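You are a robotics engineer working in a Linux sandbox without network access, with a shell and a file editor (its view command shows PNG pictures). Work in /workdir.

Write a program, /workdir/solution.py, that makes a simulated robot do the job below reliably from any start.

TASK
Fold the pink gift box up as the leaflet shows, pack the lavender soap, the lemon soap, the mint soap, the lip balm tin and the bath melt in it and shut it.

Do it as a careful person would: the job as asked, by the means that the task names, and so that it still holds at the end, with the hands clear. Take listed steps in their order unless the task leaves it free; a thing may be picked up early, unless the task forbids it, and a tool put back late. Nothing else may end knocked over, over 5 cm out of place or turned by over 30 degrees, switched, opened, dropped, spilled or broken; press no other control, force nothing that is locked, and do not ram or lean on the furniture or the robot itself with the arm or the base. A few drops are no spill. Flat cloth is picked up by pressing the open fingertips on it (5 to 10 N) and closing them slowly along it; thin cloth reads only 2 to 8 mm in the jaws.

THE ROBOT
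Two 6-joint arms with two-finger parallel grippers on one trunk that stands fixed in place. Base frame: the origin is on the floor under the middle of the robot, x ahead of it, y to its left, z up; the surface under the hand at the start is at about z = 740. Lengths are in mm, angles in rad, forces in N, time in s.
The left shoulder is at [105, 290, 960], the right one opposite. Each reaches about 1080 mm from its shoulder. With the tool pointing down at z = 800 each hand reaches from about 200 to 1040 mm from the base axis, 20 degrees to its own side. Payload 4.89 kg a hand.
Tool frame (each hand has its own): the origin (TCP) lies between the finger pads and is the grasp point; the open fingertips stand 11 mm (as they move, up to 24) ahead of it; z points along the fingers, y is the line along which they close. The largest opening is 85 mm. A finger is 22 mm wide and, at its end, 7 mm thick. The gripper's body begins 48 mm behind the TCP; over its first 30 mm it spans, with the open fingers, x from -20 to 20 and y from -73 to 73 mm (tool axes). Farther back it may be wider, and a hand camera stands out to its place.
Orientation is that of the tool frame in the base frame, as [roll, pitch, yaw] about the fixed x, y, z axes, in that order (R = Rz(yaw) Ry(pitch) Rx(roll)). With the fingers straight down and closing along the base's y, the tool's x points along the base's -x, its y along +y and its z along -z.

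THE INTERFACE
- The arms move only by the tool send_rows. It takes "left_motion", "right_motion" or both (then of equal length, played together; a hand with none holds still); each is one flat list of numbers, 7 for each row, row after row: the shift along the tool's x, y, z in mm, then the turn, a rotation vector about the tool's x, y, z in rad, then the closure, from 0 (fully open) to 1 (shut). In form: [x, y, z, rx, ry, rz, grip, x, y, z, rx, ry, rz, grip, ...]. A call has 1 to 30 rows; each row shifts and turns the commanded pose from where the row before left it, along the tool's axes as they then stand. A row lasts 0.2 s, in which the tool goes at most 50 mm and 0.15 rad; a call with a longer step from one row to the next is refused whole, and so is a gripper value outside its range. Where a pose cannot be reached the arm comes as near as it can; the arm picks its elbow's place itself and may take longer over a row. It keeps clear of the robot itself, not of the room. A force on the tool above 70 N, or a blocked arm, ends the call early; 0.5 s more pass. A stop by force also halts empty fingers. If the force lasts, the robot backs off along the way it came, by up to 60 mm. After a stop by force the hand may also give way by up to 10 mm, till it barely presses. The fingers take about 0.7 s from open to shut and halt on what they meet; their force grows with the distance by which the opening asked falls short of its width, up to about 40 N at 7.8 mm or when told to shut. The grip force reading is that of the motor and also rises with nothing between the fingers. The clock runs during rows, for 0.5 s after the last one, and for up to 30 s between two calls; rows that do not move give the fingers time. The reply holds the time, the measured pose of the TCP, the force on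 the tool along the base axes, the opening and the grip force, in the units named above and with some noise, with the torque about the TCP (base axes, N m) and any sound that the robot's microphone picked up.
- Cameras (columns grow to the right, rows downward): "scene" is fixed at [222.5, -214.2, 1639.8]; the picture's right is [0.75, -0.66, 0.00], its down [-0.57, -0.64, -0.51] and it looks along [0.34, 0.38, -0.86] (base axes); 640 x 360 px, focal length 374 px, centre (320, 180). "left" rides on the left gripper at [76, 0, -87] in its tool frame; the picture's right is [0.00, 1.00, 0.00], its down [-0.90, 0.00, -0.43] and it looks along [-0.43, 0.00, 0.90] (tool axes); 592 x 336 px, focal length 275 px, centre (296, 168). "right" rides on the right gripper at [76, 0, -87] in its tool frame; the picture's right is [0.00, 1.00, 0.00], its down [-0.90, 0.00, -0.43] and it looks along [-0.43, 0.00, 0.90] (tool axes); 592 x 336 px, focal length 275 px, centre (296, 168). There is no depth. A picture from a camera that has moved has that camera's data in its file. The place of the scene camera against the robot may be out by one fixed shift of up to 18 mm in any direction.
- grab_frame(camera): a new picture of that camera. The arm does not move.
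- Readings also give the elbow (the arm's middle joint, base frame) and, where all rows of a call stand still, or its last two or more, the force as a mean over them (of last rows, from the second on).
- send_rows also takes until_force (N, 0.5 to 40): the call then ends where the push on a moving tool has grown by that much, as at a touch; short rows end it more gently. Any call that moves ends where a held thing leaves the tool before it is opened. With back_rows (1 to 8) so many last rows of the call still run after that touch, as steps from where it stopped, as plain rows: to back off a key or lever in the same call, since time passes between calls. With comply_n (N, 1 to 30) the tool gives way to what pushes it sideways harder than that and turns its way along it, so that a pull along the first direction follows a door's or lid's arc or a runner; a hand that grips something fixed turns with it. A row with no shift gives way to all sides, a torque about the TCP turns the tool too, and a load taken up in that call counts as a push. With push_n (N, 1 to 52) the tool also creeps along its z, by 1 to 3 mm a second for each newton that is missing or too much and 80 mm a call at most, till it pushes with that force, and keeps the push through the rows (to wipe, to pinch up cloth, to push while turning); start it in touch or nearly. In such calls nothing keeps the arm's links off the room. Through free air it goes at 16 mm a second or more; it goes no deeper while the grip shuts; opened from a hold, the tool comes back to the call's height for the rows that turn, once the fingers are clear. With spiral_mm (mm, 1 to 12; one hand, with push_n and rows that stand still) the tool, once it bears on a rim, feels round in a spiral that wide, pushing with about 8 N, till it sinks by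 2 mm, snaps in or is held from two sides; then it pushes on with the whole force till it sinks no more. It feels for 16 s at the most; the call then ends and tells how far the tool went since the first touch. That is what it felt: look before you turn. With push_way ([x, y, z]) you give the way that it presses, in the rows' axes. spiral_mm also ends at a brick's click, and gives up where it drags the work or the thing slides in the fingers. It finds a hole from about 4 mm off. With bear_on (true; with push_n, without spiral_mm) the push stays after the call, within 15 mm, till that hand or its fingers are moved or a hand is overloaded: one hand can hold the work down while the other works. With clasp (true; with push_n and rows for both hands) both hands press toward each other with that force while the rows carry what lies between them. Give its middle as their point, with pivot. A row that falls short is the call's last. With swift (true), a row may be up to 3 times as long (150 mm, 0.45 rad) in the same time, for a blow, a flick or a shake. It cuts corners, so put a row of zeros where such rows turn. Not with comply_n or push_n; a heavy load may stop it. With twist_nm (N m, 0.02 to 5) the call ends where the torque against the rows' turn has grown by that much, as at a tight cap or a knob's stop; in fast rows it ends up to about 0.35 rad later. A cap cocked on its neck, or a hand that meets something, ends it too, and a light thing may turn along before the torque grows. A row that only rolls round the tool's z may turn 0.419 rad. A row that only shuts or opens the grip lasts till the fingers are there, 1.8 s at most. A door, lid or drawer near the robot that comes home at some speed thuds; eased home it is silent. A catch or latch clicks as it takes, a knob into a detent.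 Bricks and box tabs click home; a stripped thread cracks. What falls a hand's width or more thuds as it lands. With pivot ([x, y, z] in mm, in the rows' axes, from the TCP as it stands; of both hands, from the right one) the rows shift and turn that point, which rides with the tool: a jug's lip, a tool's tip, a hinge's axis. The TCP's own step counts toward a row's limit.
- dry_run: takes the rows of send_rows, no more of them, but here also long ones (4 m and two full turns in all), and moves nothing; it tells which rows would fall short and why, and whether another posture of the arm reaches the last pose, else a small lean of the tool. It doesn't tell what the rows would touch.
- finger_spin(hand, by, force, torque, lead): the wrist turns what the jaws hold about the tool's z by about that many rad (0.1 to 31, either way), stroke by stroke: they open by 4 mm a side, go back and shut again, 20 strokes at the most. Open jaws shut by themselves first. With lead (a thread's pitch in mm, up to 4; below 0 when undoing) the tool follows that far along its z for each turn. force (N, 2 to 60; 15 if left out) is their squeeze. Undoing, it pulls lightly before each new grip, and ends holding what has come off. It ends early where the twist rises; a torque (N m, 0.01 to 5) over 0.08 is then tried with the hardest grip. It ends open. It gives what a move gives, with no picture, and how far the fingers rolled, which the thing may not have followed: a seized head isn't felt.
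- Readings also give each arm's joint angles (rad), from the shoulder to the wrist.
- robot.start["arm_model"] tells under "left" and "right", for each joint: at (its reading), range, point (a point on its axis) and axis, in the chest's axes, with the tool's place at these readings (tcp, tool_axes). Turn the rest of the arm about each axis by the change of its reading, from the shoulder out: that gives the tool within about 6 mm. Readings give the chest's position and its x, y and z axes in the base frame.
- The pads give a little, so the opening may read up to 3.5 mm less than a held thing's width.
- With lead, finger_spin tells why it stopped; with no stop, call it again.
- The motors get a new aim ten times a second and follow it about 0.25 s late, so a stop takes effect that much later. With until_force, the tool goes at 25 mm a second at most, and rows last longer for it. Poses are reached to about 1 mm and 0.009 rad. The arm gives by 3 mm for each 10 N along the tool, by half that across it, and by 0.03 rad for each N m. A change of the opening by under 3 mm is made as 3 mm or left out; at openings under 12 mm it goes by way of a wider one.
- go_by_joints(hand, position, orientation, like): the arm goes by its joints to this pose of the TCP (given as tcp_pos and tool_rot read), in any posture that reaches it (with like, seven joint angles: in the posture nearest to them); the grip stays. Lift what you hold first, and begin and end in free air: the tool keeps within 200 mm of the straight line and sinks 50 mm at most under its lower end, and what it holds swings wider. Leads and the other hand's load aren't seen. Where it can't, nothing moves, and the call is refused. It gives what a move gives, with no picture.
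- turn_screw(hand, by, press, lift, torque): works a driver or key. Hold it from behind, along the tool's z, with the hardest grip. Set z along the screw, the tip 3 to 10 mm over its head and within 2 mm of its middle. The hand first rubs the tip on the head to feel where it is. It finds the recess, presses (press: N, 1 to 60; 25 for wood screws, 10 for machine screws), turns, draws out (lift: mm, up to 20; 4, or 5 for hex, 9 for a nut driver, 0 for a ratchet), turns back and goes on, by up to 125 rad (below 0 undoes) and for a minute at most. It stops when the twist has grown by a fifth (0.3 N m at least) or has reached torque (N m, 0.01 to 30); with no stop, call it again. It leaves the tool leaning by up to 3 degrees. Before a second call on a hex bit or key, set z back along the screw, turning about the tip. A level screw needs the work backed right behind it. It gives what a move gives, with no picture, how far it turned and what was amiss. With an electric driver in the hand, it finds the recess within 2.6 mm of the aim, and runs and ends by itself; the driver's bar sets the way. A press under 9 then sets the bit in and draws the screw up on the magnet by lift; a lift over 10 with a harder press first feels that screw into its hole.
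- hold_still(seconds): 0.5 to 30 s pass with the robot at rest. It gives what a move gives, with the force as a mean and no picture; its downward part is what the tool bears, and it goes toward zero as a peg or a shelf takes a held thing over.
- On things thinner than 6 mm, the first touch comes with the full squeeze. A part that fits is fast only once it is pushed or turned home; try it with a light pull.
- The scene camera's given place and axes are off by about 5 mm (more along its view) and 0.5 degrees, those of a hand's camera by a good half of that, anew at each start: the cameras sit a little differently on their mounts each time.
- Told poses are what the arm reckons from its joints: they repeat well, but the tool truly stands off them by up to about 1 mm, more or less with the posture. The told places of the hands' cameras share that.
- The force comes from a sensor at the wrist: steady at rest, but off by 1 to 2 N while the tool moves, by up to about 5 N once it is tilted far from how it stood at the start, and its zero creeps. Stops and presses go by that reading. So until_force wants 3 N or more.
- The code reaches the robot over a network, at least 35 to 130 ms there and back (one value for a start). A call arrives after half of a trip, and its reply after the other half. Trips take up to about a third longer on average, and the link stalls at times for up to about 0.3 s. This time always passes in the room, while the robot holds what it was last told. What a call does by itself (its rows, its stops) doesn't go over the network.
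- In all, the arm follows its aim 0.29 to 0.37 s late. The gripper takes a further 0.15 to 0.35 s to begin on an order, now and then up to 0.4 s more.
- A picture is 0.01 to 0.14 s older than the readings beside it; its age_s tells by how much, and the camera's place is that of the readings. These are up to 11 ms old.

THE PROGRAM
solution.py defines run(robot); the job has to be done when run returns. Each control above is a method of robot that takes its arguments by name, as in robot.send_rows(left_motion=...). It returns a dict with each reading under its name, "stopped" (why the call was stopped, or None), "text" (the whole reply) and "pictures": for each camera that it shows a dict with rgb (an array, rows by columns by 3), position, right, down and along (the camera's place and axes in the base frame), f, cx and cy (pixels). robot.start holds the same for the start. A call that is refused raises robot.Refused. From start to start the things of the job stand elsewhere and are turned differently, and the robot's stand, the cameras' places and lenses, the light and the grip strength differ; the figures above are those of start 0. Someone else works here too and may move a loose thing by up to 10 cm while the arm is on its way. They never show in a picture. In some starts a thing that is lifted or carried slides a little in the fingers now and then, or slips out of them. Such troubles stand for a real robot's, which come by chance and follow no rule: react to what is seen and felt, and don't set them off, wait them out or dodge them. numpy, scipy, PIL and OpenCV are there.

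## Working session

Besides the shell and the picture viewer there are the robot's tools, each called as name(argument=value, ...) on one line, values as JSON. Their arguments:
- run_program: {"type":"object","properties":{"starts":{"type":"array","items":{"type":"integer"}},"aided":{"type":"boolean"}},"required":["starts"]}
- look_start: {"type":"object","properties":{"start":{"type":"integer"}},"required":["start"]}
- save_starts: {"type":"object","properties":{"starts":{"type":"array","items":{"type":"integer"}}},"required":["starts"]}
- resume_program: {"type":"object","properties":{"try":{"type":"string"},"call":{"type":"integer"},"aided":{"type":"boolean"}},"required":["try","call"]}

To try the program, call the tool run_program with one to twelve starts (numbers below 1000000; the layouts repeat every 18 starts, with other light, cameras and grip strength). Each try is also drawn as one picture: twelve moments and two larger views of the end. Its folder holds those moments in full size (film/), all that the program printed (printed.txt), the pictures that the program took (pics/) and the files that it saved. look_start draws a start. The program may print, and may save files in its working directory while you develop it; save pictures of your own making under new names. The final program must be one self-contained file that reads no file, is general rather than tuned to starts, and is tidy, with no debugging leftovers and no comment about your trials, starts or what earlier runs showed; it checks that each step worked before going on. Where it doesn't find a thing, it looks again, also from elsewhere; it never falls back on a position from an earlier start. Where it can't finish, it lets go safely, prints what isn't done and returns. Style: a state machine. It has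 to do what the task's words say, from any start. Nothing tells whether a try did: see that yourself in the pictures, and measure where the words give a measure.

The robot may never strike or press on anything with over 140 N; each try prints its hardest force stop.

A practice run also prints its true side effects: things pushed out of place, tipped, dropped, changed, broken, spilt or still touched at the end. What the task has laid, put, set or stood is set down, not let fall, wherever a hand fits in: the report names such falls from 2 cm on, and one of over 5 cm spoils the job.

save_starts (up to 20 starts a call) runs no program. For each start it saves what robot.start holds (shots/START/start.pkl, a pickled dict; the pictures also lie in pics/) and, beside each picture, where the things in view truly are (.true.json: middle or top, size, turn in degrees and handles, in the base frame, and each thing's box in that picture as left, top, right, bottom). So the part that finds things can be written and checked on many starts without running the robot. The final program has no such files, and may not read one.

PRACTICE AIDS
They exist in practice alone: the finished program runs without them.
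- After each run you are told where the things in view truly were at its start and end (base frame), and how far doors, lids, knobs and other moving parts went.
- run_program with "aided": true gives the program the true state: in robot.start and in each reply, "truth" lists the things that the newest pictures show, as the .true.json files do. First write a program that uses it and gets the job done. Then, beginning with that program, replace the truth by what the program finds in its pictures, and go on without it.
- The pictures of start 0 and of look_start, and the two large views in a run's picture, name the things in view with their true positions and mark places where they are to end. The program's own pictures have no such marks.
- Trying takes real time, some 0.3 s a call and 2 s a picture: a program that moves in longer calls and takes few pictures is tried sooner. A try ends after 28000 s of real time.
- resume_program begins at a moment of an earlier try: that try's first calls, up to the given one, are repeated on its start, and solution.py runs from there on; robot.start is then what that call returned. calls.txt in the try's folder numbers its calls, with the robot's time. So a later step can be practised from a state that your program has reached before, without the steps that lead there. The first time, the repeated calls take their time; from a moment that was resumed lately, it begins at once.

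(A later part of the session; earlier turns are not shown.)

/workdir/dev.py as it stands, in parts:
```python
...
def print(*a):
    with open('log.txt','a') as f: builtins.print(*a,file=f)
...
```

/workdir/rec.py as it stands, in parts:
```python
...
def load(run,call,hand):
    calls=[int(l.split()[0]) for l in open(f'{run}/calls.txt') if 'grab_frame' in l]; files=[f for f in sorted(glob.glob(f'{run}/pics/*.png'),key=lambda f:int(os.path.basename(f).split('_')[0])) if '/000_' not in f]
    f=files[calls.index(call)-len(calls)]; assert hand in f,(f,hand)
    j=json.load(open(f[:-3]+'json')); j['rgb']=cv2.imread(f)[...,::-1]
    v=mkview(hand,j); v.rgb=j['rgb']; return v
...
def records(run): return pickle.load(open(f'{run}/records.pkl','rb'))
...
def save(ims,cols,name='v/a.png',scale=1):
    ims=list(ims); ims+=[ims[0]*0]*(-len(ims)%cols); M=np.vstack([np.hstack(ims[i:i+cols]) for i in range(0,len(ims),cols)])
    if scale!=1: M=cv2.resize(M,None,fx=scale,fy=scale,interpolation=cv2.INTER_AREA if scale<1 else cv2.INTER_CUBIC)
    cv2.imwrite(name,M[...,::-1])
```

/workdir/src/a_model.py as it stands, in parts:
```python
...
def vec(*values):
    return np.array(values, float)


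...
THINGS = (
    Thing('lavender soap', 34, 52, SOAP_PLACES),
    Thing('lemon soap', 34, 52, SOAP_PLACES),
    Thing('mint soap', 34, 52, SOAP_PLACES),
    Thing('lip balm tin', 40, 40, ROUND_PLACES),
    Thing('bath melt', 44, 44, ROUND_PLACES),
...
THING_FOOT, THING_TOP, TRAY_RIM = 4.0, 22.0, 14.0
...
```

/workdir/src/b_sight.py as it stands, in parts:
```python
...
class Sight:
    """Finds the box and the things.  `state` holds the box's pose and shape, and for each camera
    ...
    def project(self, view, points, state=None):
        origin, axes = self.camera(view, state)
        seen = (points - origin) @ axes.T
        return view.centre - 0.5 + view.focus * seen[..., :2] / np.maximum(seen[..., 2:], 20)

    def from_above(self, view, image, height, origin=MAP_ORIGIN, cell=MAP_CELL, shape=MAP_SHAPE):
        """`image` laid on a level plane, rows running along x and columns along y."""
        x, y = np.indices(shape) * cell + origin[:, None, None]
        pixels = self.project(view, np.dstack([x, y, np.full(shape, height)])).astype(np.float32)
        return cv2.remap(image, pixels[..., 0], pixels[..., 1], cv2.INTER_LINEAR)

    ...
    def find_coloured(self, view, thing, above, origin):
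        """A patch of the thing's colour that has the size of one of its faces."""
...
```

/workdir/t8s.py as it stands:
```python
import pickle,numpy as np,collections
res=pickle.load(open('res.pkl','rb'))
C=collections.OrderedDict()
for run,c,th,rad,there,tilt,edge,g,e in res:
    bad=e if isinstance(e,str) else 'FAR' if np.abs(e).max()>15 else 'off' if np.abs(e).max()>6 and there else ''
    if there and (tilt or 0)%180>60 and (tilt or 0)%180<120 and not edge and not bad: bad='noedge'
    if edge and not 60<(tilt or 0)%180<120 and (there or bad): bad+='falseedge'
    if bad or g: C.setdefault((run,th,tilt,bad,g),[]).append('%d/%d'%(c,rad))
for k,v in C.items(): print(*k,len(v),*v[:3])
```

```bash
cd /workdir && sed -n 1,400p src/d_job.py
```

```text
# ---------------------------------------------------------------- choosing where to work

TABLE = Frame()


def along_edges(corners, spacing=12):
    corners = np.asarray(corners, float)[:, :2]
    points = np.vstack([np.linspace(a, b, int(np.linalg.norm(b - a) / spacing) + 1, endpoint=False)
                        for a, b in zip(corners, np.roll(corners, -1, 0))])
    return np.column_stack([points, np.zeros(len(points))])


# What a stage of the work needs, in the box's frame: free ground for the card and the fingers,
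# and reach for the outermost places of the left and the right wrist.
Site = namedtuple('Site', 'ground left right')
LID_OUTLINE = (127, 173), (127, 246), (70, 308)
SITES = SIDES_SITE, FRONT_SITE, LID_SITE, PACKING_SITE = (
    Site(along_edges(mirrored((88, -182), (150, -130), (178, -20), (178, 20), (150, 130), *LID_OUTLINE)),
         [(-140, -100, 0), (-160, 0, 0)], [(60, 110, 0), (0, -200, 0)]),
    Site(along_edges(mirrored((15, -215), (90, -182), (97, -75), (97, 125), *LID_OUTLINE)),
         [(-165, 20, 0), (-110, -60, 0)], [(0, -290, 0), (0, 30, 0)]),
    Site(along_edges(mirrored((97, -80), (97, 125), (163, 190), (163, 220), *LID_OUTLINE[1:], (15, 345))),
         [(-110, -60, 0), (-90, 390, 0)], [(55, 205, 0), (180, 200, 0)]),
    Site(along_edges(mirrored((110, -95), (110, 125), (90, 240), (20, 320))),
         [(-110, -60, 0), (0, 350, 0)], [(0, -240, 0), (-50, 40, 0)]),
)
WORK_XS, WORK_YS, WORK_YAWS = range(420, 501, 10), range(70, 341, 15), range(-85, -49, 5)
ENOUGH_ROOM = 9


def clearance(room, points):
    cells = np.round((points[:, :2] - MAP_ORIGIN) / MAP_CELL).astype(int)
    return room[tuple(np.clip(cells, 0, np.array(MAP_SHAPE) - 1).T)].min()


def margin(arms, room, site, pose):
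    """By how much the box at this pose (x, y, yaw) has the room and the reach that the site needs."""
    frame = Frame(*pose)
    beyond = [max(span[0] - value, value - span[-1]) for value, span in zip(pose, (WORK_XS, WORK_YS, WORK_YAWS))]
    if beyond[0] > 10 or beyond[1] > 10 or beyond[2] > 3:
        return -np.inf
    return min(clearance(room, frame.outward(site.ground)) - ENOUGH_ROOM,
               arms.reach_left('left', frame.outward(site.left)), arms.reach_left('right', frame.outward(site.right)))


def choose_first_side(arms, room, frame):
    """The side of the blank, and the place along it, where both hands have the most room."""
    def merit(choice):
        hand, v = choice
        s = SIGN[hand]
        finger = frame.outward([(s * u, v + beside, 0) for u in (148, 160, 172) for beside in (-12, 12)])
        reach = min(0, arms.reach_left(hand, finger), arms.reach_left(OTHER[hand], frame.outward([(-s * 160, v, 0)])))
        crossed = hand == 'left' and frame.yaw > -35
        return min(clearance(room, finger), 20) + reach - abs(v) / 20 - 15 * crossed

    return max(((hand, v) for hand in HANDS for v in range(-50, 51, 25)), key=merit)


def choose_slide(arms, room, site, pose, ground_plan):
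    """The poses by which the box slides to where it suits this site and, if it can, the later ones."""
    sites = SITES[[each is site for each in SITES].index(True):]

    def merit(goal):
        now, *later = (margin(arms, room, each, goal) for each in sites)
        return (min(now, 5) + min(now, 30) / 5 + sum(np.clip(value, 0, 4) for value in later)
                - abs(goal[2] + 70) / 10 - np.linalg.norm(goal[:2] - pose[:2]) / 80)

    def leg(start, end):
        count = int(max(np.linalg.norm(end[:2] - start[:2]) / 15, abs(end[2] - start[2]) / 3)) + 1
        return list(np.linspace(start, end, count + 1)[1:])

    def gap(step):
        return clearance(room, Frame(*step).outward(ground_plan))

    present, needed = margin(arms, room, site, pose), min(gap(pose) - MAP_CELL, ENOUGH_ROOM)
    if present >= 0:
        return []
    goals = [vec(x, y, yaw) for x in WORK_XS for y in WORK_YS for yaw in WORK_YAWS]
    goals = [goal for goal in goals if margin(arms, room, site, goal) > present + 3]
    for goal in sorted(goals, key=merit, reverse=True)[:100]:
        for aside in (0, 30, 60, 90):
            middle = (pose + goal) / 2 + vec(0, aside, 0)
            steps = leg(pose, middle) + leg(middle, goal)
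            if all(gap(step) >= needed for step in steps):
                return steps
    return []


# ---------------------------------------------------------------- the box as it is folded

def shapes(panels, *angles):
    return [dict(zip(panels, row)) for row in angles]


def angles_of(panel, *angles):
    return [{panel: angle} for angle in angles]


# The shapes that a step can leave behind; the last of each list is the one that is meant.
EAR_SPLAY = -39  # a side that comes up throws its ears outward
SIDE_SHAPES = {hand: shapes((f'{hand} side', f'{hand} front ear', f'{hand} back ear'), (0, 0, 0), (18, 0, 0),
                            (35, 0, 0), (55, -10, -10), (72, -25, -25), (89, 0, 0), (89, EAR_SPLAY, EAR_SPLAY))
               for hand in HANDS}
FRONT_PANELS = ('front wall', 'wall top', 'inner wall')
FRONT_SHAPES = shapes(FRONT_PANELS, (0, 0, 0), (0, 1, 26), (18, 1, 26), (50, 1, 26), (35, 1, 26))
TUCK_SHAPES = shapes(FRONT_PANELS, (35, 1, 26), (45, 15, 50), (52, 32, 72), (68, 45, 90), (90, 80, 99))
TIPPED_SHAPES = shapes(('back wall', 'tipped'), (0, 0), (20, 0), (39, 0), (20, 1), (30, 1), (48, 1), (39, 1))
LID_SHAPES = shapes(('back wall', 'lid', 'flap'), (39, 0, 63), (60, 15, 63), (85, 35, 63), (88, 52, 63),
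                    (90, 65, 70), (90, 75, 90), (90, 83, 90), (90, 91, 90))

# A fold: the middle of its crease, the way that its panel runs and how far, the push that lifts
# the panel, and how far and how long it is bent so that it stays within `rest` when let go.
Fold = namedtuple('Fold', 'crease way depth push angle seconds rest')
FOLDS = {
    'left side': Fold((-HALF_WIDTH, 0), 180, WALL, 28, 170, 4, 78),
    'right side': Fold((HALF_WIDTH, 0), 0, WALL, 28, 170, 4, 78),
    'left wing': Fold((-WING_CREASE, 205), 180, WING_DEPTH, 32, 180, 3, 88),
    'right wing': Fold((WING_CREASE, 205), 0, WING_DEPTH, 32, 180, 3, 88),
    'flap': Fold((0, FLAP_CREASE), 90, FLAP_DEPTH, 32, 125, 2, 48),
}
LIFTED = 14  # from this angle on a fingertip gets under a panel


def along_panels(end, *links, off=CARD / 2):
    """A point `off` the outer face of a row of panels, each (angle, length), at this end of the base."""
    def way(angle):
        return vec(0, SIGN[end] * cos(angle), sin(angle))

    angles = np.cumsum([angle for angle, _ in links])
    return (vec(0, SIGN[end] * HALF_DEPTH, CARD / 2) + off * way(angles[-1] - 90)
            + sum(length * way(angle) for angle, (_, length) in zip(angles, links)))


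def front_point(front, top, inner, along, off=CARD / 2):
    return along_panels('front', (front, WALL), (top, WALL_TOP), (inner, along), off=off)


def lid_point(back, lid, along):
    return along_panels('back', (back, WALL), (lid, along))


def flap_point(lid, flap, along):
    return along_panels('back', (90, WALL), (lid, LID_LENGTH), (flap, along))


def tipped(point, angle):
    """Where a point of the box's tray goes when the tray is tipped about its back crease."""
    crease = vec(0, HALF_DEPTH, CARD / 2)
    return crease + rotation((-1, 0, 0), angle) @ (vec(*point) - crease)


# ---------------------------------------------------------------- the job

class State(Enum):
    SURVEY = 'finding the blank'
    FIRST_SIDE = 'raising the first side'
    SECOND_SIDE = 'raising the second side'
    EARS = 'folding the ears in'
    FRONT_WALL = 'raising the front wall'
    TUCK = 'tucking the inner wall in'
    BACK_WALL = 'folding the back wall'
    LID_PARTS = "folding the lid's wings and flap"
    LOWER = 'standing the box on its base'
    PACK = 'packing the things'
    SHUT = 'shutting the lid'
    DONE = 'done'


ATTEMPTS, PACKING_ATTEMPTS = 8, 20
PARKING = {'left': (420, 600, 250), 'right': (420, -300, 250)}
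BOX_OUTLOOKS = (((520, 300), (500, -130)), ((430, 480), (420, 60)), ((600, 130), (560, -330)))
THING_OUTLOOKS = ((400, -160), (570, -160), (400, 90), (420, -390), (570, 90), (420, 280))
GRIP_POINT = (0, 0, 21)  # the fingers' end when they hold a thing
REAR_FINGERTIP = (0, 42.5, 11)  # the inner edge of one finger's end when the hand is open
GRIP_HEIGHT, OVER_THINGS, OVER_WALLS = 10, 47, 78
GRIP_LEANS = (0, -15, 15, -25, 25)  # close to its shoulder the hand only comes down aslant


class Job:
    """The state machine.  Each state starts from a fresh look at the box, does what is still to be
    done, looks whether it worked, and returns the next state or raises a Setback."""

    def __init__(self, robot):
        self.robot, self.arms, self.sight = robot, Arms(robot), Sight()
        self.shape = self.sight.state
        self.choices = []  # the lists of shapes among which the next look decides
        self.room = self.first_hand = self.in_hand = None
        self.order, self.put_off, self.failed_grips = list(THINGS), set(), []
        self.packed = {}  # the place of each thing that is in the box
        self.state = State.SURVEY

    def run(self):
        setbacks, recovering = Counter(), False
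        while self.state is not State.DONE:
            try:
                if recovering:
                    self.let_go()
                    if self.state is not State.SURVEY:
                        self.look()
                self.state, recovering = getattr(self, self.state.name.lower())(), False
            except (Setback, self.robot.Refused) as setback:
                print(f'Setback while {self.state.value}: {setback}.')
                setbacks[self.state] += 1
                recovering = True
                if setbacks[self.state] == (PACKING_ATTEMPTS if self.state is State.PACK else ATTEMPTS):
                    return self.give_up()
        print('The box is folded, packed and shut.')

    def give_up(self):
        with suppress(Setback, self.robot.Refused):
            self.let_go()
        states = list(State)
        print('Not done: ' + '; '.join(left.value for left in states[states.index(self.state):-1]) + '.')
        missing = [thing.name for thing in THINGS if thing not in self.packed]
        print('Not packed: ' + (', '.join(missing) or 'nothing') + '.')

    def let_go(self):
        """Put down what is held and draw both hands back from the work."""
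        for hand in HANDS:
            self.arms.accept_pose(hand)
        if self.in_hand and self.is_holding():
            self.put_back()
        self.in_hand = None
        ways = [self.way(hand).grip(min(self.arms.width(hand) + 10, FULL_OPENING)) for hand in HANDS]
        for way in ways:
            if way.end()[2] < 200:
                way.to(way.end() - 50 * way.frame.axes.T @ way.aims[-1].axes[:, 2], step=25)
        self.arms.play(*(way.up_to(200) for way in ways), slack=40)
        for hand in HANDS:
            self.arms.accept_pose(hand)

    # Looking.

    def way(self, hand, point=TIP, frame=None):
        return Way(self.arms, hand, frame or self.sight.frame(), point)

    def where(self, hand, point=TIP):
        position, axes = self.arms.pose(hand)
        return self.sight.frame().inward(position + axes @ point)

    def force(self, hand):
        return self.arms.force(hand) @ self.sight.frame().axes

    def park(self, hand):
        self.way(hand, frame=TABLE).up_to(200).to(PARKING[hand], 180, UPRIGHT).go()

    def views_from(self, *ways):
        """Move there, let the hands come to rest, and take a picture with each."""
        self.arms.play(*(way.wait(0.4) for way in ways))
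        for way in ways:
            if np.linalg.norm(self.arms.pose(way.hand)[0] - way.aims[-1].position) > 2:
                self.arms.accept_pose(way.hand)
        return [self.arms.view(way.hand) for way in ways]

    def views_of_box(self):
        """Both hands stand back, high over the box's sides, and look at it."""
        box = self.sight.frame()
        middle = box.outward((0, 150 if self.shape['tipped'] else 30, 0))
        yaw = np.clip(box.yaw, WORK_YAWS[0], WORK_YAWS[-1])
        reach = middle[:2] + 110 * heading(yaw)[:2] - self.arms.shoulder['right']
        frame = Frame(*(middle[:2] - reach * max(0, 1 - 830 / np.linalg.norm(reach))), yaw)
        return self.views_from(*(
            self.way(hand, frame=frame).up_to(100).to((SIGN[hand] * 110, 0, 220), 90 - 90 * SIGN[hand], UPRIGHT)
            .to(opening=FULL_OPENING) for hand in HANDS))

    def search_for_box(self):
        for places in BOX_OUTLOOKS:
            views = self.views_from(*(
                self.way(hand, frame=TABLE).up_to(220).to((*place, 330), 180, (15, 0), FULL_OPENING)
                for hand, place in zip(HANDS, places)))
            if self.sight.search(views, self.choices):
                return views
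        raise Setback('the box is nowhere to be seen')

    def look(self):
        """Bring the box's pose and shape up to date."""
        views = self.views_of_box()
        if not self.sight.track(views, self.choices):
            self.search_for_box()
            views = self.views_of_box()
            require(self.sight.track(views, self.choices), 'the box does not look as it should')
        return views

    def expect(self, *choices):
        self.choices = choices
        for options in choices:
            self.shape.update(options[-1])

    # Working the card.

    def hold(self, hand, u, v, way, force=45, lean=30, above=80):
        """Press the card on the table with shut fingers, the hand leaning toward `way`."""
        path = self.way(hand, HEEL).to((u, v, above), way, lean * heading(way), 0)
        path.through((u, v, z) for z in (6, 4, 2, 0, 3 - force / 5, 3 - force / 3)).wait().go()
        missing = force * UP - self.force(hand)
        self.way(hand, HEEL).to(vec(u, v, 3 - force / 3) - missing / STIFFNESS).go()
        require(self.force(hand)[2] > force / 2 and self.where(hand, HEEL)[2] < 8, 'the card is not held down')

    def toward_lid(self):
        """The heading nearest to the lid's that the left wrist reaches with ease."""
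        return max(110, 28 - self.shape['yaw'])

    def pry(self, hand, crease, way, depth, push, point=TOE, top=50, ramp=0):
        """Lift a flat panel: a fingertip pushes its edge toward the crease and takes it up by friction.

        The push builds up over the first `ramp` degrees.  Returns the crease as it was felt.
        """
        out = heading(way)
        self.way(hand, point).to(crease + (depth + 8) * out + 4 * UP).wait(0.4).go()
        if self.force(hand)[2] < 4:
            self.arms.accept_pose(hand)  # takes out the arm's own error of height
        self.way(hand, point).to(crease + (depth + 7) * out - 0.8 * UP).go()
        height, load = self.where(hand, point)[2], self.force(hand)[2]
        require(height < 1.5 or load < 4, 'the finger came down on something')
        grazing = (min((load - 2) / STIFFNESS[2], 1.4) - 0.8 if load > 2 else -0.8 - max(0, height)) * UP
        for beyond in (3, 6):
            self.way(hand, point).to(crease + (depth - beyond) * out + grazing, step=2).wait().go()
            if self.force(hand) @ out > 5.5:
                break
        else:
            raise Setback("the panel's edge was not felt")
        edge = self.where(hand, point)
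        crease = crease + out * ((edge - crease) @ out - depth) + (edge[2] - 0.3) * UP

        def arc(angle, inward):
            return crease + (depth - inward) * (cos(angle) * out + sin(angle) * UP)

        full = push / 3
        lifting = [arc(angle, 3 + (full - 3) * angle / ramp if angle < ramp else full)
                   for angle in (0, *range(0, 20, 2), *range(20, top + 1, 4))]
        self.way(hand, point).through(lifting).go()
        easing = [arc(share * top, inward) for share, inward in ((0.8, full), (0.6, full), (0.45, 0), (0.4, -8))]
        self.way(hand, point).through(easing).to(crease + (depth + 8) * out + 6 * UP).go()
        return crease + 1.8 * UP

    def fold(self, hand, name, angle_now, along=0):
        """Get a finger under a panel and bend it well past where it is to stay."""
        fold = FOLDS[name]
        out, crease = heading(fold.way), vec(fold.crease[0], fold.crease[1] + along, 0)
        point, spin = (HEEL, fold.way + 180) if name == 'flap' else (TOE, fold.way)
        beside = crease + (fold.depth + 9) * out
        self.way(hand, point).to(beside + 80 * UP, spin, UPRIGHT, 0).go()
        if angle_now < LIFTED:
            crease = self.pry(hand, crease, fold.way, fold.depth, fold.push, point)
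        else:
            crease = crease + CARD / 2 * UP
            self.way(hand, point).to(beside + 6 * UP).go()

        def arc(angle, radius):
            return crease + radius * (cos(angle) * out + sin(angle) * UP)

        def on_panel(angle):
            return arc(angle, fold.depth - 12) + CARD / 2 * (sin(angle) * out - cos(angle) * UP)

        path = self.way(hand, point).through(arc(angle, fold.depth - 4) - 10 * UP for angle in (18, 26, 34, 44, 56))
        path.through(map(on_panel, np.linspace(75, fold.angle, 9))).wait(fold.seconds + ROW_TIME).go()
        path = self.way(hand, point).through(map(on_panel, np.linspace(fold.angle, 60, 6)[1:]))
        path.to(crease + 25 * out + 75 * UP).go()

    def raise_side(self, hand, along=0):
        name = f'{hand} side'
        angle = self.shape[name]
        if angle < FOLDS[name].rest:
            self.expect(SIDE_SHAPES[hand])
            self.way(hand).to((SIGN[hand] * 170, along, 150), FOLDS[name].way, UPRIGHT, 0).go()
            self.hold(OTHER[hand], -SIGN[hand] * 25, along, FOLDS[name].way + 180)
            self.fold(hand, name, angle, along)
            self.look()
        require(self.shape[name] >= FOLDS[name].rest, f'the {name} does not stand')

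    def fold_ear(self, hand, end):
        """Sweep an ear round its upright crease until it almost lies on the side wall."""
        s, t = SIGN[hand], SIGN[end]

        def behind(angle, gap=0):
            way, face = vec(-s * sin(angle), t * cos(angle), 0), vec(s * cos(angle), t * sin(angle), 0)
            return (vec(s * HALF_WIDTH, t * EAR_CREASE, 9) + 42 * way
                    + (CARD / 2 + gap + 11 * abs(face[0]) + 12 * abs(face[1])) * face)

        self.way(hand).to(behind(-52, 4) + 61 * UP, 90 - 90 * s, UPRIGHT, 0).go()
        require(not self.way(hand).to(behind(-52, 4)).go(until_force=20), 'the finger came down on the card')
        self.way(hand).through(map(behind, np.linspace(-30, 165, 12))).wait(0.6).go()
        self.way(hand).through(map(behind, (135, 105, 68))).up_to(65).go()

    def pinch_side(self, hand, v, lean=UPRIGHT):
        grip = vec(SIGN[hand] * HALF_WIDTH, v, 26)
        self.way(hand).to(grip + 65 * UP, 270, lean, 30).to(grip + 35 * UP).go()
        require(not self.way(hand).to(grip).go(until_force=15), 'the fingers came down on the side wall')
        self.way(hand).grip(0).wait().go()
        return grip

    def slide_to(self, site):
        """If the box lacks room or reach for the next stage, take it by a side wall and slide it."""
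        hand, pose = self.first_hand, vec(*(self.shape[key] for key in Sight.POSE))
        ground_plan = np.vstack([along_edges(corners) for corners, _, is_face in fold_up(self.shape) if is_face])
        steps = choose_slide(self.arms, self.room, site, pose, ground_plan)
        if steps:
            self.park(OTHER[hand])
            grip = self.pinch_side(hand, 0)
            path = self.way(hand, frame=TABLE)
```

```bash
cd /workdir && sed -n 400,760p src/d_job.py
```

```text
            path = self.way(hand, frame=TABLE)
            for x, y, yaw in steps:
                path.to(Frame(x, y, yaw).outward(grip), 270 + yaw)
            self.shape.update(zip(Sight.POSE, steps[-1]))
            path.wait().go(carrying=True)
            self.way(hand).grip(30).up_to(90).go()
            self.look()
            require(np.linalg.norm(self.sight.frame().origin[:2] - steps[-1][:2]) < 20, 'the box did not come along')

    # The states that fold the box.

    def survey(self):
        first_views = [self.arms.view(hand) for hand in HANDS]
        views = self.search_for_box()
        seen_at = self.sight.frame().origin
        views += self.look()
        require(np.linalg.norm(self.sight.frame().origin - seen_at) < 15, 'the blank has been moved')
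        require(self.sight.calibrate(views), 'the pictures of the blank do not agree')
        self.room = self.sight.room(first_views + views)
        return State.FIRST_SIDE

    def first_side(self):
        hand, along = choose_first_side(self.arms, self.room, self.sight.frame())
        begun = [side for side in HANDS if self.shape[f'{side} side'] > LIFTED]
        self.first_hand = begun[0] if begun else hand
        self.raise_side(self.first_hand, along if self.first_hand == hand else 0)
        return State.SECOND_SIDE

    def second_side(self):
        self.slide_to(SIDES_SITE)
        self.raise_side(OTHER[self.first_hand])
        return State.EARS

    def ears(self):
        def unfolded(hand):
            return [end for end in ('front', 'back') if self.shape[f'{hand} {end} ear'] < 65]

        for hand in HANDS:
            ends = unfolded(hand)
            if ends:
                self.expect(*(angles_of(f'{hand} {end} ear', EAR_SPLAY, 0, 40, 86) for end in ends))
                self.hold(OTHER[hand], -SIGN[hand] * 25, 0, 90 + 90 * SIGN[hand])
                for end in ends:
                    self.fold_ear(hand, end)
                self.look()
                require(not unfolded(hand), f'a {hand} ear is not folded in')
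        return State.FRONT_WALL

    def front_wall(self):
        if self.shape['front wall'] < 25:
            self.slide_to(FRONT_SITE)
            lifted = self.shape['inner wall'] >= LIFTED
            self.expect(FRONT_SHAPES)
            self.way('right', TOE).to((40, -170, 130), 270, UPRIGHT, 0).to((0, -186, 80)).go()
            self.hold('left', 0, 20, self.toward_lid())
            if not lifted:
                self.pry('right', vec(0, -128, 0), 270, 49, 25, top=68, ramp=16)
            path = self.way('right', TOE).to((0, -185, 10.5))
            path.to((0, -180, 10.5), lean=(0, -25), step=8).through([(0, -163, 10.5), (0, -152, 18)], step=8).go()
            self.way('right', TOE).through(front_point(angle, 10, 40, 20) for angle in range(20, 81, 10)).wait().go()
            self.way('right', TOE).through([front_point(55, 10, 40, 20), (0, -150, 60), (0, -180, 70)]).go()
            self.look()
        require(self.shape['front wall'] >= 25, 'the front wall has not come up')
        return State.TUCK

    def tuck(self):
        if self.shape['front wall'] < 80:
            self.expect(TUCK_SHAPES)
            self.way('right').to((30, -200, 130), 360, (0, -10), 60).go()
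            self.hold('left', 0, 50, self.toward_lid(), force=32)
            self.roll_inner_wall(u=30)
            self.press_tabs_home()
            self.look()
        require(self.shape['front wall'] >= 80, "the inner wall's tabs have not taken")
        path = self.way('right').to((0, -72, 70), 360, UPRIGHT, 0).to((0, -72, 54)).wait()
        path.to((0, -72, 35), step=4).wait(1.5).up_to(90).go()  # flattens the wall's top
        return State.BACK_WALL

    def roll_inner_wall(self, u):
        """The right hand's inner finger rolls the inner wall over, then both fingers close on the wall."""
        def inner_fingertip(opening):
            return 0, -opening / 2, 24 - opening / 12

        path = self.way('right', inner_fingertip(60)).to((u, -200, 70)).to((u, -160, 62))
        path.through((front_point(*shape) + (u, 0, 0) for shape in (
            (45, 5, 30, 30, 8), (65, 10, 35, 32, 8), (88, 15, 40, 34, 6), (88, 20, 55, 34, 3), (88, 25, 70, 34))), step=7)
        path.wait().go()
        path = self.way('right', inner_fingertip(44)).to((u, -39, 50), opening=44, step=5).wait(0.4)
        path.to((u, -40, 36), step=5).wait().go()
        for opening, height in ((33, 26), (22, 18), (13, 20)):
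            path = self.way('right', (0, 0, 23))
            path.to((u, opening / 2 - 78.5, height), lean=UPRIGHT, opening=opening, step=4).wait(0.4).go()
        self.way('left', HEEL).up_to(90).to((-45, -20, 90), 145, 35 * heading(145)).to((-45, -72, 75)).go()
        self.way('right', (0, 0, 23)).to((u, -73.3, 22), opening=8).wait(0.8).go()

    def press_tabs_home(self):
        """The left hand presses on the wall's ridge until the tabs click."""
        self.arms.clicks = 0
        self.way('left', HEEL).to((-45, -72, 58), step=6).go()
        for height in range(50, 29, -4):
            self.way('left', HEEL).to((-45, -72, height), step=2).go()
            if self.arms.clicks or self.force('left')[2] > 54:
                break
        if not self.arms.clicks:
            self.way('right').grip(0).wait().go()
        self.way('left', HEEL).up_to(75).to((-100, -20, 100)).go()
        self.way('right').grip(21).up_to(90).go()

    def back_wall(self):
        """With the lid held down, tip the whole tray over the back wall's crease."""
        if self.shape['back wall'] < 25:
            self.slide_to(LID_SITE)
            self.expect(TIPPED_SHAPES)
            self.hold('right', 40, 190, 0, lean=35, above=120)
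            grip = self.pinch_side('left', -10, (0, -10))

            def swing(angles):
                path = self.way('left')
                for angle in angles:
                    path.to(tipped(grip, angle), lean=(0, angle * 8 / 9 - 10))
                return path

            swing(range(10, 51, 10)).wait().go(carrying=True)
            swing(range(60, 91, 10)).wait(4.6).go(carrying=True)
            swing((80, 70, 60, 52)).grip(30).go()
            self.way('left').to(tipped(grip + 45 * UP, 52)).go()
            self.look()
        require(self.shape['back wall'] >= 25, 'the back wall has sprung back flat')
        return State.LID_PARTS

    def lid_parts(self):
        for name, hand in (('left wing', 'left'), ('flap', 'left'), ('right wing', 'right')):
            angle, rest = self.shape[name], FOLDS[name].rest
            if angle < rest:
                self.expect(angles_of(name, 0, 18, 35, 50, 80, 63 if name == 'flap' else 97),
                            shapes(('tipped',), (0,), (1,)))
                if hand == 'left':
                    self.hold('right', 40, 190, 0, lean=35, above=120)
                else:
                    self.hold('left', -25, 195, 180, above=120)
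                self.fold(hand, name, angle)
                self.look()
                require(self.shape[name] >= rest, f'the {name} does not stand')
        return State.LOWER

    def lower(self):
        """Press the tray down by its front wall; the lid comes up behind it."""
        if self.shape['tipped']:
            self.expect(shapes(('tipped',), (1,), (0,)))
            ridge, angle = vec(45, -73, 52), self.shape['back wall'] + 10
            path = self.way('right', HEEL).to((45, -10, 200), 360, (35, 0), 0)
            path.through(tipped(ridge, a) for a in (*np.arange(angle, 8, -4.5), 6, 3, 1.5, 0))
            path.to(ridge - 2 * UP).wait().go()
            self.way('right', HEEL).to(ridge + 20 * UP, step=10).go()
            self.look()
        require(not self.shape['tipped'], 'the box still rests on its lid')
        return State.PACK

    # Packing.

    def pack(self):
        """Pack the next thing; but first one that keeps the fingers from it."""
        if not self.packed:
            self.slide_to(PACKING_SITE)
        thing = next((thing for thing in self.order if thing not in self.packed), None)
        if thing is None:
            self.look()
            return State.SHUT
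        self.park('left')
        place = next(place for place in thing.places if place not in self.packed.values())
        grip = self.locate(thing, place)
        if grip.in_the_way not in (None, *self.packed) and (thing, grip.in_the_way) not in self.put_off:
            self.put_off.add((thing, grip.in_the_way))
            self.order.insert(0, grip.in_the_way)
            return State.PACK
        self.failed_grips.append(grip)
        if not grip.width:
            self.push_over(grip)
            raise Setback(f'the {thing.name} did not lie flat and had to be pushed over')
        self.pick(thing, grip)
        if grip.width > thing.width:
            self.put(SPARE_PLACE)
            raise Setback(f'the {thing.name} lay too close to something and had to be moved first')
        self.put(place)
        self.failed_grips = []
        self.check_contents({**self.packed, thing: place})
        return State.PACK

    def check_contents(self, places):
        """Of the things that were set down in the box, those count as packed that lie flat in their places."""
        path = self.way('right').up_to(130).to((0, 5, 150), 270, UPRIGHT).to(opening=FULL_OPENING)
        view, = self.views_from(path)
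        require(self.sight.track([view]), 'the box has been moved')
        self.packed = {}
        for thing, place in places.items():
            found = self.sight.find(view, thing, self.sight.frame().outward((*place.middle, 0)), 9)
            if found and not found.on_edge:
                self.packed[thing] = place
        require(self.packed == places, 'a thing is not in its place')

    def locate(self, thing, place):
        """Find the thing, come to stand over it, and return the grip for it."""
        for outlook in THING_OUTLOOKS:
            path = self.way('right', frame=TABLE).up_to(150).to((*outlook, 260), 180, (20, 0), FULL_OPENING)
            view, = self.views_from(path)
            found = self.sight.find(view, thing, vec(*outlook), 300)
            for height, radius in ((150, 110), (100, 40)):
                if found:
                    view, = self.views_from(self.over(self.choose_grip(view, thing, found, place), height))
                    found = self.sight.find(view, thing, found.middle, radius)
            if found:
                return self.choose_grip(view, thing, found, place)
        raise Setback(f'the {thing.name} is nowhere to be seen')

    def over(self, grip, height, opening=None):
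        path = self.way('right', GRIP_POINT, TABLE)
        return path.to((*grip.spot, height), grip.spin, grip.lean * heading(grip.spin), opening)

    def choose_grip(self, view, thing, found, place):
        """The best grip in reach, with the least turn on the way to the place.  Failures count against it."""
        def drawback(grip):
            return grip.drawback + 1.5 * sum(
                np.linalg.norm(grip.spot - failed.spot) < 10 and abs(sin(grip.spin - failed.spin)) < 0.45
                for failed in self.failed_grips if failed.width == grip.width)

        least = np.clip(place.spin + self.sight.frame().yaw - 90, 130, 170)
        for grip in sorted(self.sight.grips(view, thing, found), key=drawback):
            for lean in GRIP_LEANS:
                grip = grip._replace(spin=(grip.spin - least) % 180 + least, lean=lean)
                if self.arms.can_follow(self.over(grip, 80).to((*grip.spot, 0))):
                    return grip
        raise Setback(f'the {thing.name} is out of reach')

    def push_over(self, grip):
        """Sweep across the spot, away from the box's walls and just above whatever lies flat."""
        offset, way = grip.spot - self.sight.frame().origin[:2], heading(grip.spin + 90)[:2]
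        u, v, _ = self.sight.frame().inward((*grip.spot, 0))
        if (way @ offset > 0) == (abs(u) < HALF_WIDTH and abs(v) < HALF_DEPTH):
            way = -way
        start = grip._replace(spot=grip.spot - 28 * way)
        self.over(start, OVER_WALLS, 0).wait(0.6).go()
        require(not self.over(start, THING_TOP + 7).go(until_force=8), 'the finger came down on something')
        self.over(grip._replace(spot=grip.spot + 22 * way), THING_TOP + 7).go(until_force=8)

    def pick(self, thing, grip):
        def rise_to(height):
            self.arms.accept_pose('right')
            return self.way('right', GRIP_POINT).up_to(height)

        def too_wide():
            return self.arms.width('right') > grip.width + 1.3

        self.over(grip, 70, grip.width + 11).wait(0.4).to((*grip.spot, OVER_THINGS)).go()
        if self.over(grip, GRIP_HEIGHT).go(until_force=8):
            # On the tray's rim the fingers are low enough.  Higher up they only get what lies higher, too.
            height = self.where('right', GRIP_POINT)[2] + 2
            rise_to(height if height < THING_TOP - 4 else max(height, THING_TOP + 3)).go()
        self.way('right').grip(grip.width - 5).go()
        if too_wide():  # the tray's rim may be between the fingers as well
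            self.way('right').grip(grip.width + 11).go()
            rise_to(TRAY_RIM + 2).grip(grip.width - 5).go()
        require(not too_wide(), f'the fingers have closed on more than the {thing.name}')
        self.in_hand = thing, grip
        self.check_grip()

    def is_holding(self):
        gap = self.arms.width('right') - self.in_hand[1].width
        return abs(gap) < 3.5 and self.arms.reading['right_finger_force'] > 8

    def check_grip(self):
        require(self.is_holding(), f'the {self.in_hand[0].name} is not in the fingers')

    def put(self, place):
        """Carry the thing low over the table, lift it over the wall only, and set it down."""
        path = self.way('right', GRIP_POINT).up_to(OVER_THINGS)
        (u, v, _), lean = path.end(), self.in_hand[1].lean * heading(place.spin)
        if u > 170 or v > 100:
            path.to((165, np.clip(v, -60, 20), OVER_THINGS), place.spin, lean, step=35)
        path.up_to(OVER_WALLS).to((*place.middle, OVER_WALLS), place.spin, lean, step=35).go(carrying=True)
        self.set_down(self.way('right', GRIP_POINT).to((*place.middle, GRIP_HEIGHT - 1.5)))

    def set_down(self, way):
        thing, grip = self.in_hand
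        self.check_grip()
        way.go(until_force=6, carrying=True)
        require(self.where('right', GRIP_POINT)[2] < GRIP_HEIGHT + 15, f'something is in the way of the {thing.name}')
        self.in_hand = None
        self.way('right', GRIP_POINT).grip(grip.width + 5).up_to(30).up_to(OVER_WALLS).go()

    def put_back(self):
        """Set the thing in the right hand down where it was taken from."""
        grip = self.in_hand[1]
        self.way('right', GRIP_POINT).up_to(OVER_WALLS).go(carrying=True)
        self.over(grip, OVER_WALLS).go(carrying=True)
        self.set_down(self.over(grip, GRIP_HEIGHT - 1))

    # Shutting.

    def shut(self):
        if self.shape['lid'] < 85:
            require(self.shape['lid'] < 25, 'the lid has sprung open again')
            back_wall = self.shape['back wall']
            self.expect(LID_SHAPES)
            self.bring_lid_over(back_wall)
            require(any(self.guide_flap_in() for _ in range(3)), 'the flap does not go in')
            for angles in ((82, 85), (87, 89)):
                self.rock_lid(*angles).go()
            self.way('left', REAR_FINGERTIP).to((0, 84, 40)).to((0, 90, 90)).go()
            self.look()
        require(self.shape['lid'] >= 85, 'the lid has not stayed shut')
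        return State.DONE

    def bring_lid_over(self, back_wall):
        """The right hand steadies the box; the left hand's front finger swings the lid half shut."""
        knuckle, fingertip = (0, -61, -11), (0, -49.5, 11)
        _, v, z = lid_point(back_wall, 0, LID_LENGTH)
        left = self.way('left', knuckle).to((-150, v + 25, 230), 180, (0, 10), FULL_OPENING)
        left.to((0, v + 25, max(z + 50, 200))).to((0, v + 15, z))
        right = self.way('right', HEEL).to((60, -100, 100), 310, 35 * heading(310), 0).to((30, -73, 60))
        self.arms.play(left, right)
        self.way('right', HEEL).to((30, -73, 48), step=2).wait().go()
        left = self.way('left', knuckle)
        for share in np.linspace(0, 1, 8):
            left.to(lid_point(back_wall + share * (88 - back_wall), 3, LID_LENGTH), lean=(0, 10 + 25 * share))
        left.wait().go()
        left = self.way('left', fingertip)
        for lid, along in ((14, 116), (22, 108), (30, 100), (38, 94), (46, 91)):
            left.to(lid_point(89, lid, along), lean=(0, 39))
        left.wait().go()
        self.way('right', HEEL).to((30, -73, 60)).to((50, -120, 70)).go()
        self.way('left', REAR_FINGERTIP).through([(0, 87, 45), (0, 84, 38)], step=6).go()

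    def rock_lid(self, *angles):
        """With one fingertip behind the back wall, the open left hand leans so that the other holds the lid."""
        path = self.way('left', REAR_FINGERTIP)
        for lid in np.array(angles) + 2.5:  # the fingers give a little
            lean = np.degrees(np.arccos((3.5 * cos(lid) - 14.5 * sin(lid) - 1.5) / FULL_OPENING)) - lid
            path.to((0, 80, 35), lean=(0, lean))
        return path.wait()

    def guide_flap_in(self):
        """The right hand holds the flap in while the lid comes down.  True where it is behind the front wall."""
        self.rock_lid(58, 61).go()
        right = self.way('right', TOE).to((0, -110, 135), 270, (0, -20), 0)
        right.through(flap_point(61, flap, 28) for flap in range(20, 121, 10)).wait().go()
        steps = [(lid, np.interp(lid, (61, 73, 79), (181, 190, 177)) - lid, np.interp(lid, (73, 79), (28, 17)))
                 for lid in np.arange(62, 79.5, 1.0)]
        self.arms.play(self.rock_lid(*(lid for lid, _, _ in steps)),
                       self.way('right', TOE).through(flap_point(*step) for step in steps))
        self.way('right', TOE).to((0, -85, 64)).to((0, -120, 100)).go()
        views = self.views_from(self.way('right').to((70, -110, 130), 360, (10, 0), FULL_OPENING))
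        self.sight.choose(views, shapes(('lid', 'flap'), (76, 35), (79, 97)))
        return self.shape['flap'] > 90


def run(robot):
    Job(robot).run()
```

```bash
cd /workdir && python3 t8s.py | head -120; cat ed.py; cat t6.py | head -30
```

```text
031_start1 lave 0 falseedge  1 197/320
031_start11 lemo 0 falseedge  1 208/320
031_start11 lip  0 FAR  1 225/110
031_start13 lip  0 FAR  2 276/110 278/40
031_start16 lave 0  GRIP w52 0.7 None 3 196/40 211/40 226/40
031_start3 lave 0 falseedge  1 205/320
031_start3 lip  0 FAR  1 237/110
031_start4 lip  0 FAR  2 242/110 244/40
031_start8 lip  0 FAR  2 228/110 230/40
031_start9 lemo 0 falseedge  2 203/320 218/320
032_start18 lave 26 off  1 202/320
032_start34 lave 0 off  3 189/320 191/110 193/40
032_start34 mint 0 NONE  2 191/110 193/40
035_start18 lemo 0 FAR  11 180/300 198/300 216/300
035_start18 mint 88 off  2 259/300 290/300
035_start18 mint 88  GRIP w0 0.0 None 2 277/40 296/40
035_start18 mint 90 off  5 309/300 340/300 359/300
035_start18 mint 90 noedge  4 314/300 346/40 390/300
035_start18 mint 90  GRIP w0 0.0 None 2 327/40 396/40
035_start19 lip  0 FAR  1 301/40
035_start20 lemo 0 NONE  1 161/300
035_start20 lip  0 FAR  1 274/110
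035_start21 lip  0 FAR  1 303/110
035_start22 lip  0 FAR  2 176/40 230/40
035_start22 lemo 0 NONE  14 224/300 242/300 260/300
035_start25 lave 23 off  1 193/40
035_start25 lip  0 FAR  1 320/40
035_start29 lemo 0 NONE  3 180/300 383/300 420/300
035_start29 lave 0  GRIP w52 0.6 None 4 204/40 278/40 315/40
035_start29 lave 0  GRIP w52 0.7 None 3 241/40 389/40 426/40
035_start30 lemo 0 falseedge  1 197/300
035_start30 lip  0 FAR  1 312/110
035_start34 lave 0  GRIP w52 1.8 lemo 2 201/40 237/40
035_start34 lave 0  GRIP w52 2.0 lemo 1 219/40
035_start34 lave 0  GRIP w52 1.9 lemo 1 255/40
035_start34 lave 0  GRIP w52 1.7 lemo 1 273/40
035_start34 lave 0  GRIP w52 0.5 None 1 296/40
035_start34 lip  0 off  4 384/300 387/110 390/40
035_start34 bath 0 NONE  1 399/14
035_start34 lip  46 FAR  1 431/110
035_start34 lip  73 FAR  24 443/14 450/300 454/300
035_start34 lip  73 noedge  5 456/300 496/300 516/300
035_start34 lip  73 NONE  1 459/110
035_start35 lave 143  GRIP w52 2.4 lemo 1 217/40
035_start35 lave 146  GRIP w52 2.4 mint 1 235/40
035_start48 lave 76 off  1 194/300
035_start48 lave 76  GRIP w0 0.0 None 1 200/40
035_start48 lave 76 noedge  3 205/110 222/110 274/110
035_start48 lave 76 off GRIP w0 0.0 None 3 208/40 225/40 277/40
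035_start48 lave 77 noedge  1 240/110
035_start48 lave 77  GRIP w0 0.0 None 1 243/40
035_start48 lave 78 noedge  1 257/110
035_start48 lave 78 off GRIP w52 0.7 None 1 260/40
035_start48 lip  0 FAR  2 277/40 295/40
035_start48 lave 89 off GRIP w0 0.0 None 1 295/40
035_start48 lave 87 off GRIP w0 0.0 None 1 313/40
def sub(f,a,b,n=1):
    f=f if '.' in f else {'a':'src/a_model.py','b':'src/b_sight.py','c':'src/c_move.py','d':'src/d_job.py'}[f]
    s=open(f).read(); assert s.count(a)>=1,(f,a); assert n==0 or s.count(a)==n,(f,a,s.count(a)); open(f,'w').write(s.replace(a,b))
def between(f,a,b,new):
    f=f if '.' in f else {'a':'src/a_model.py','b':'src/b_sight.py','c':'src/c_move.py','d':'src/d_job.py'}[f]
    s=open(f).read(); assert s.count(a)==1,(a,s.count(a)); i=s.index(a); j=s.index(b,i+1); open(f,'w').write(s[:i]+new+s[j:])
from rec import *
def samples():
    for run in sorted(glob.glob('runs/02[67]_start*')+glob.glob('runs/03[1-9]_start*')):
        if not os.path.exists(run+'/records.pkl'): continue
        R=records(run); cal=[r for r in R if r['kind']=='calibrate']
        if not cal or '026' in run: continue
        T0={}
        for r in R[:3]:
            for t in r['truth']: T0[t['name']]=t
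        seen=set()
        for r in R:
            if r['kind']=='calibrate':
                for c in r['calls']:
                    if c[1]=='right': yield run,c,r['after'],T0,None,320
            if r['kind']=='find' and (r['calls'][0],r['radius']) not in seen:
                seen.add((r['calls'][0],r['radius'])); yield run,r['calls'][0],r['before'],{t['name']:t for t in r['truth']},r['near'],r['radius']
if __name__=='__main__':
    out=[]
    for run,c,st,T,near,rad in samples():
        v=load(run,*c); S=Sight(); S.state.update(st); near=v.origin[:2] if near is None else near[:2]; rad=max(rad,110)
        origin,shape=near-rad-40,(int(2*rad)+80,)*2
        A=[S.from_above(v,im,THING_TOP,origin,1.0,shape).astype(np.float16) for im in(v.light,v.warmth,v.known,v.magenta)]
        out.append((run[5:]+'#%d'%c[0],v.origin[2],A,{n:vec(*T[n]['centre'][:2])-origin for n in('lip balm tin','bath melt') if n in T}))
    pickle.dump(out,open('round.pkl','wb')); print(len(out))
```

```bash
cd /workdir && cat > t14.py <<'EOF'
from rec import *
ims=[]
for a in sys.argv[1:]:
    run,c,n=a.split(','); run=glob.glob('runs/'+run.replace('/','_start'))[0]; c=int(c)
    r=[r for r in records(run) if r['kind']=='find' and r['calls'][0][0]==c][0]
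    v=load(run,c,'right'); S=Sight(); S.state.update(r['before']); th=[t for t in THINGS if t.name.startswith(n)][0]
    near=vec(*r['near'][:2]); radius=max(75,r['radius'])
    origin, shape = near - radius - 40, (int(2 * radius) + 80,) * 2
    above=lambda im:S.from_above(v,im,THING_TOP,origin,1.0,shape)
    f=S.find_coloured(v,th,above,origin); t=[t for t in r['truth'] if t['name']==th.name]
    print(a,'near',near,radius,'found',f,'true',t and t[0]['centre'])
    im=v.rgb.copy()
    if f: cv2.circle(im,tuple(int(x) for x in S.project(v,vec(*f.middle,22))),5,(255,0,0),2)
    cv2.putText(im,a,(3,14),0,.5,(255,255,0),1); ims.append(im)
save(ims,2,scale=1)
EOF
python3 t14.py 035/20,161,lem 035/22,224,lem 035/29,180,lem 035/18,180,lem 031/11,208,lem 032/34,191,mint
```

```text
035/20,161,lem near [ 400. -160.] 300 found Sighting(middle=array([ 563.30813478, -485.72084659]), yaw=np.float64(0.0), on_edge=np.False_) true [484.0, -163.0, 753.0]
035/22,224,lem near [ 400. -160.] 300 found Sighting(middle=array([ 570.40224173, -485.26884864]), yaw=np.float64(0.0), on_edge=np.False_) true [508.0, 135.0, 752.0]
035/29,180,lem near [ 400. -160.] 300 found Sighting(middle=array([ 562.23325049, -473.04288696]), yaw=np.float64(0.0), on_edge=np.False_) true [377.0, -115.0, 753.0]
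035/18,180,lem near [ 400. -160.] 300 found Sighting(middle=array([ 620.32549312, -313.41335491]), yaw=np.float64(0.0), on_edge=np.False_) true [575.0, 26.0, 753.0]
031/11,208,lem near [ 480. -130.] 320 found Sighting(middle=array([504.68169987, 155.26661087]), yaw=np.float64(111.0), on_edge=np.True_) true [506.0, 153.0, 752.0]
032/34,191,mint near [429.17340573   3.98958973] 110 found None true [442.0, -10.0, 753.0]
```

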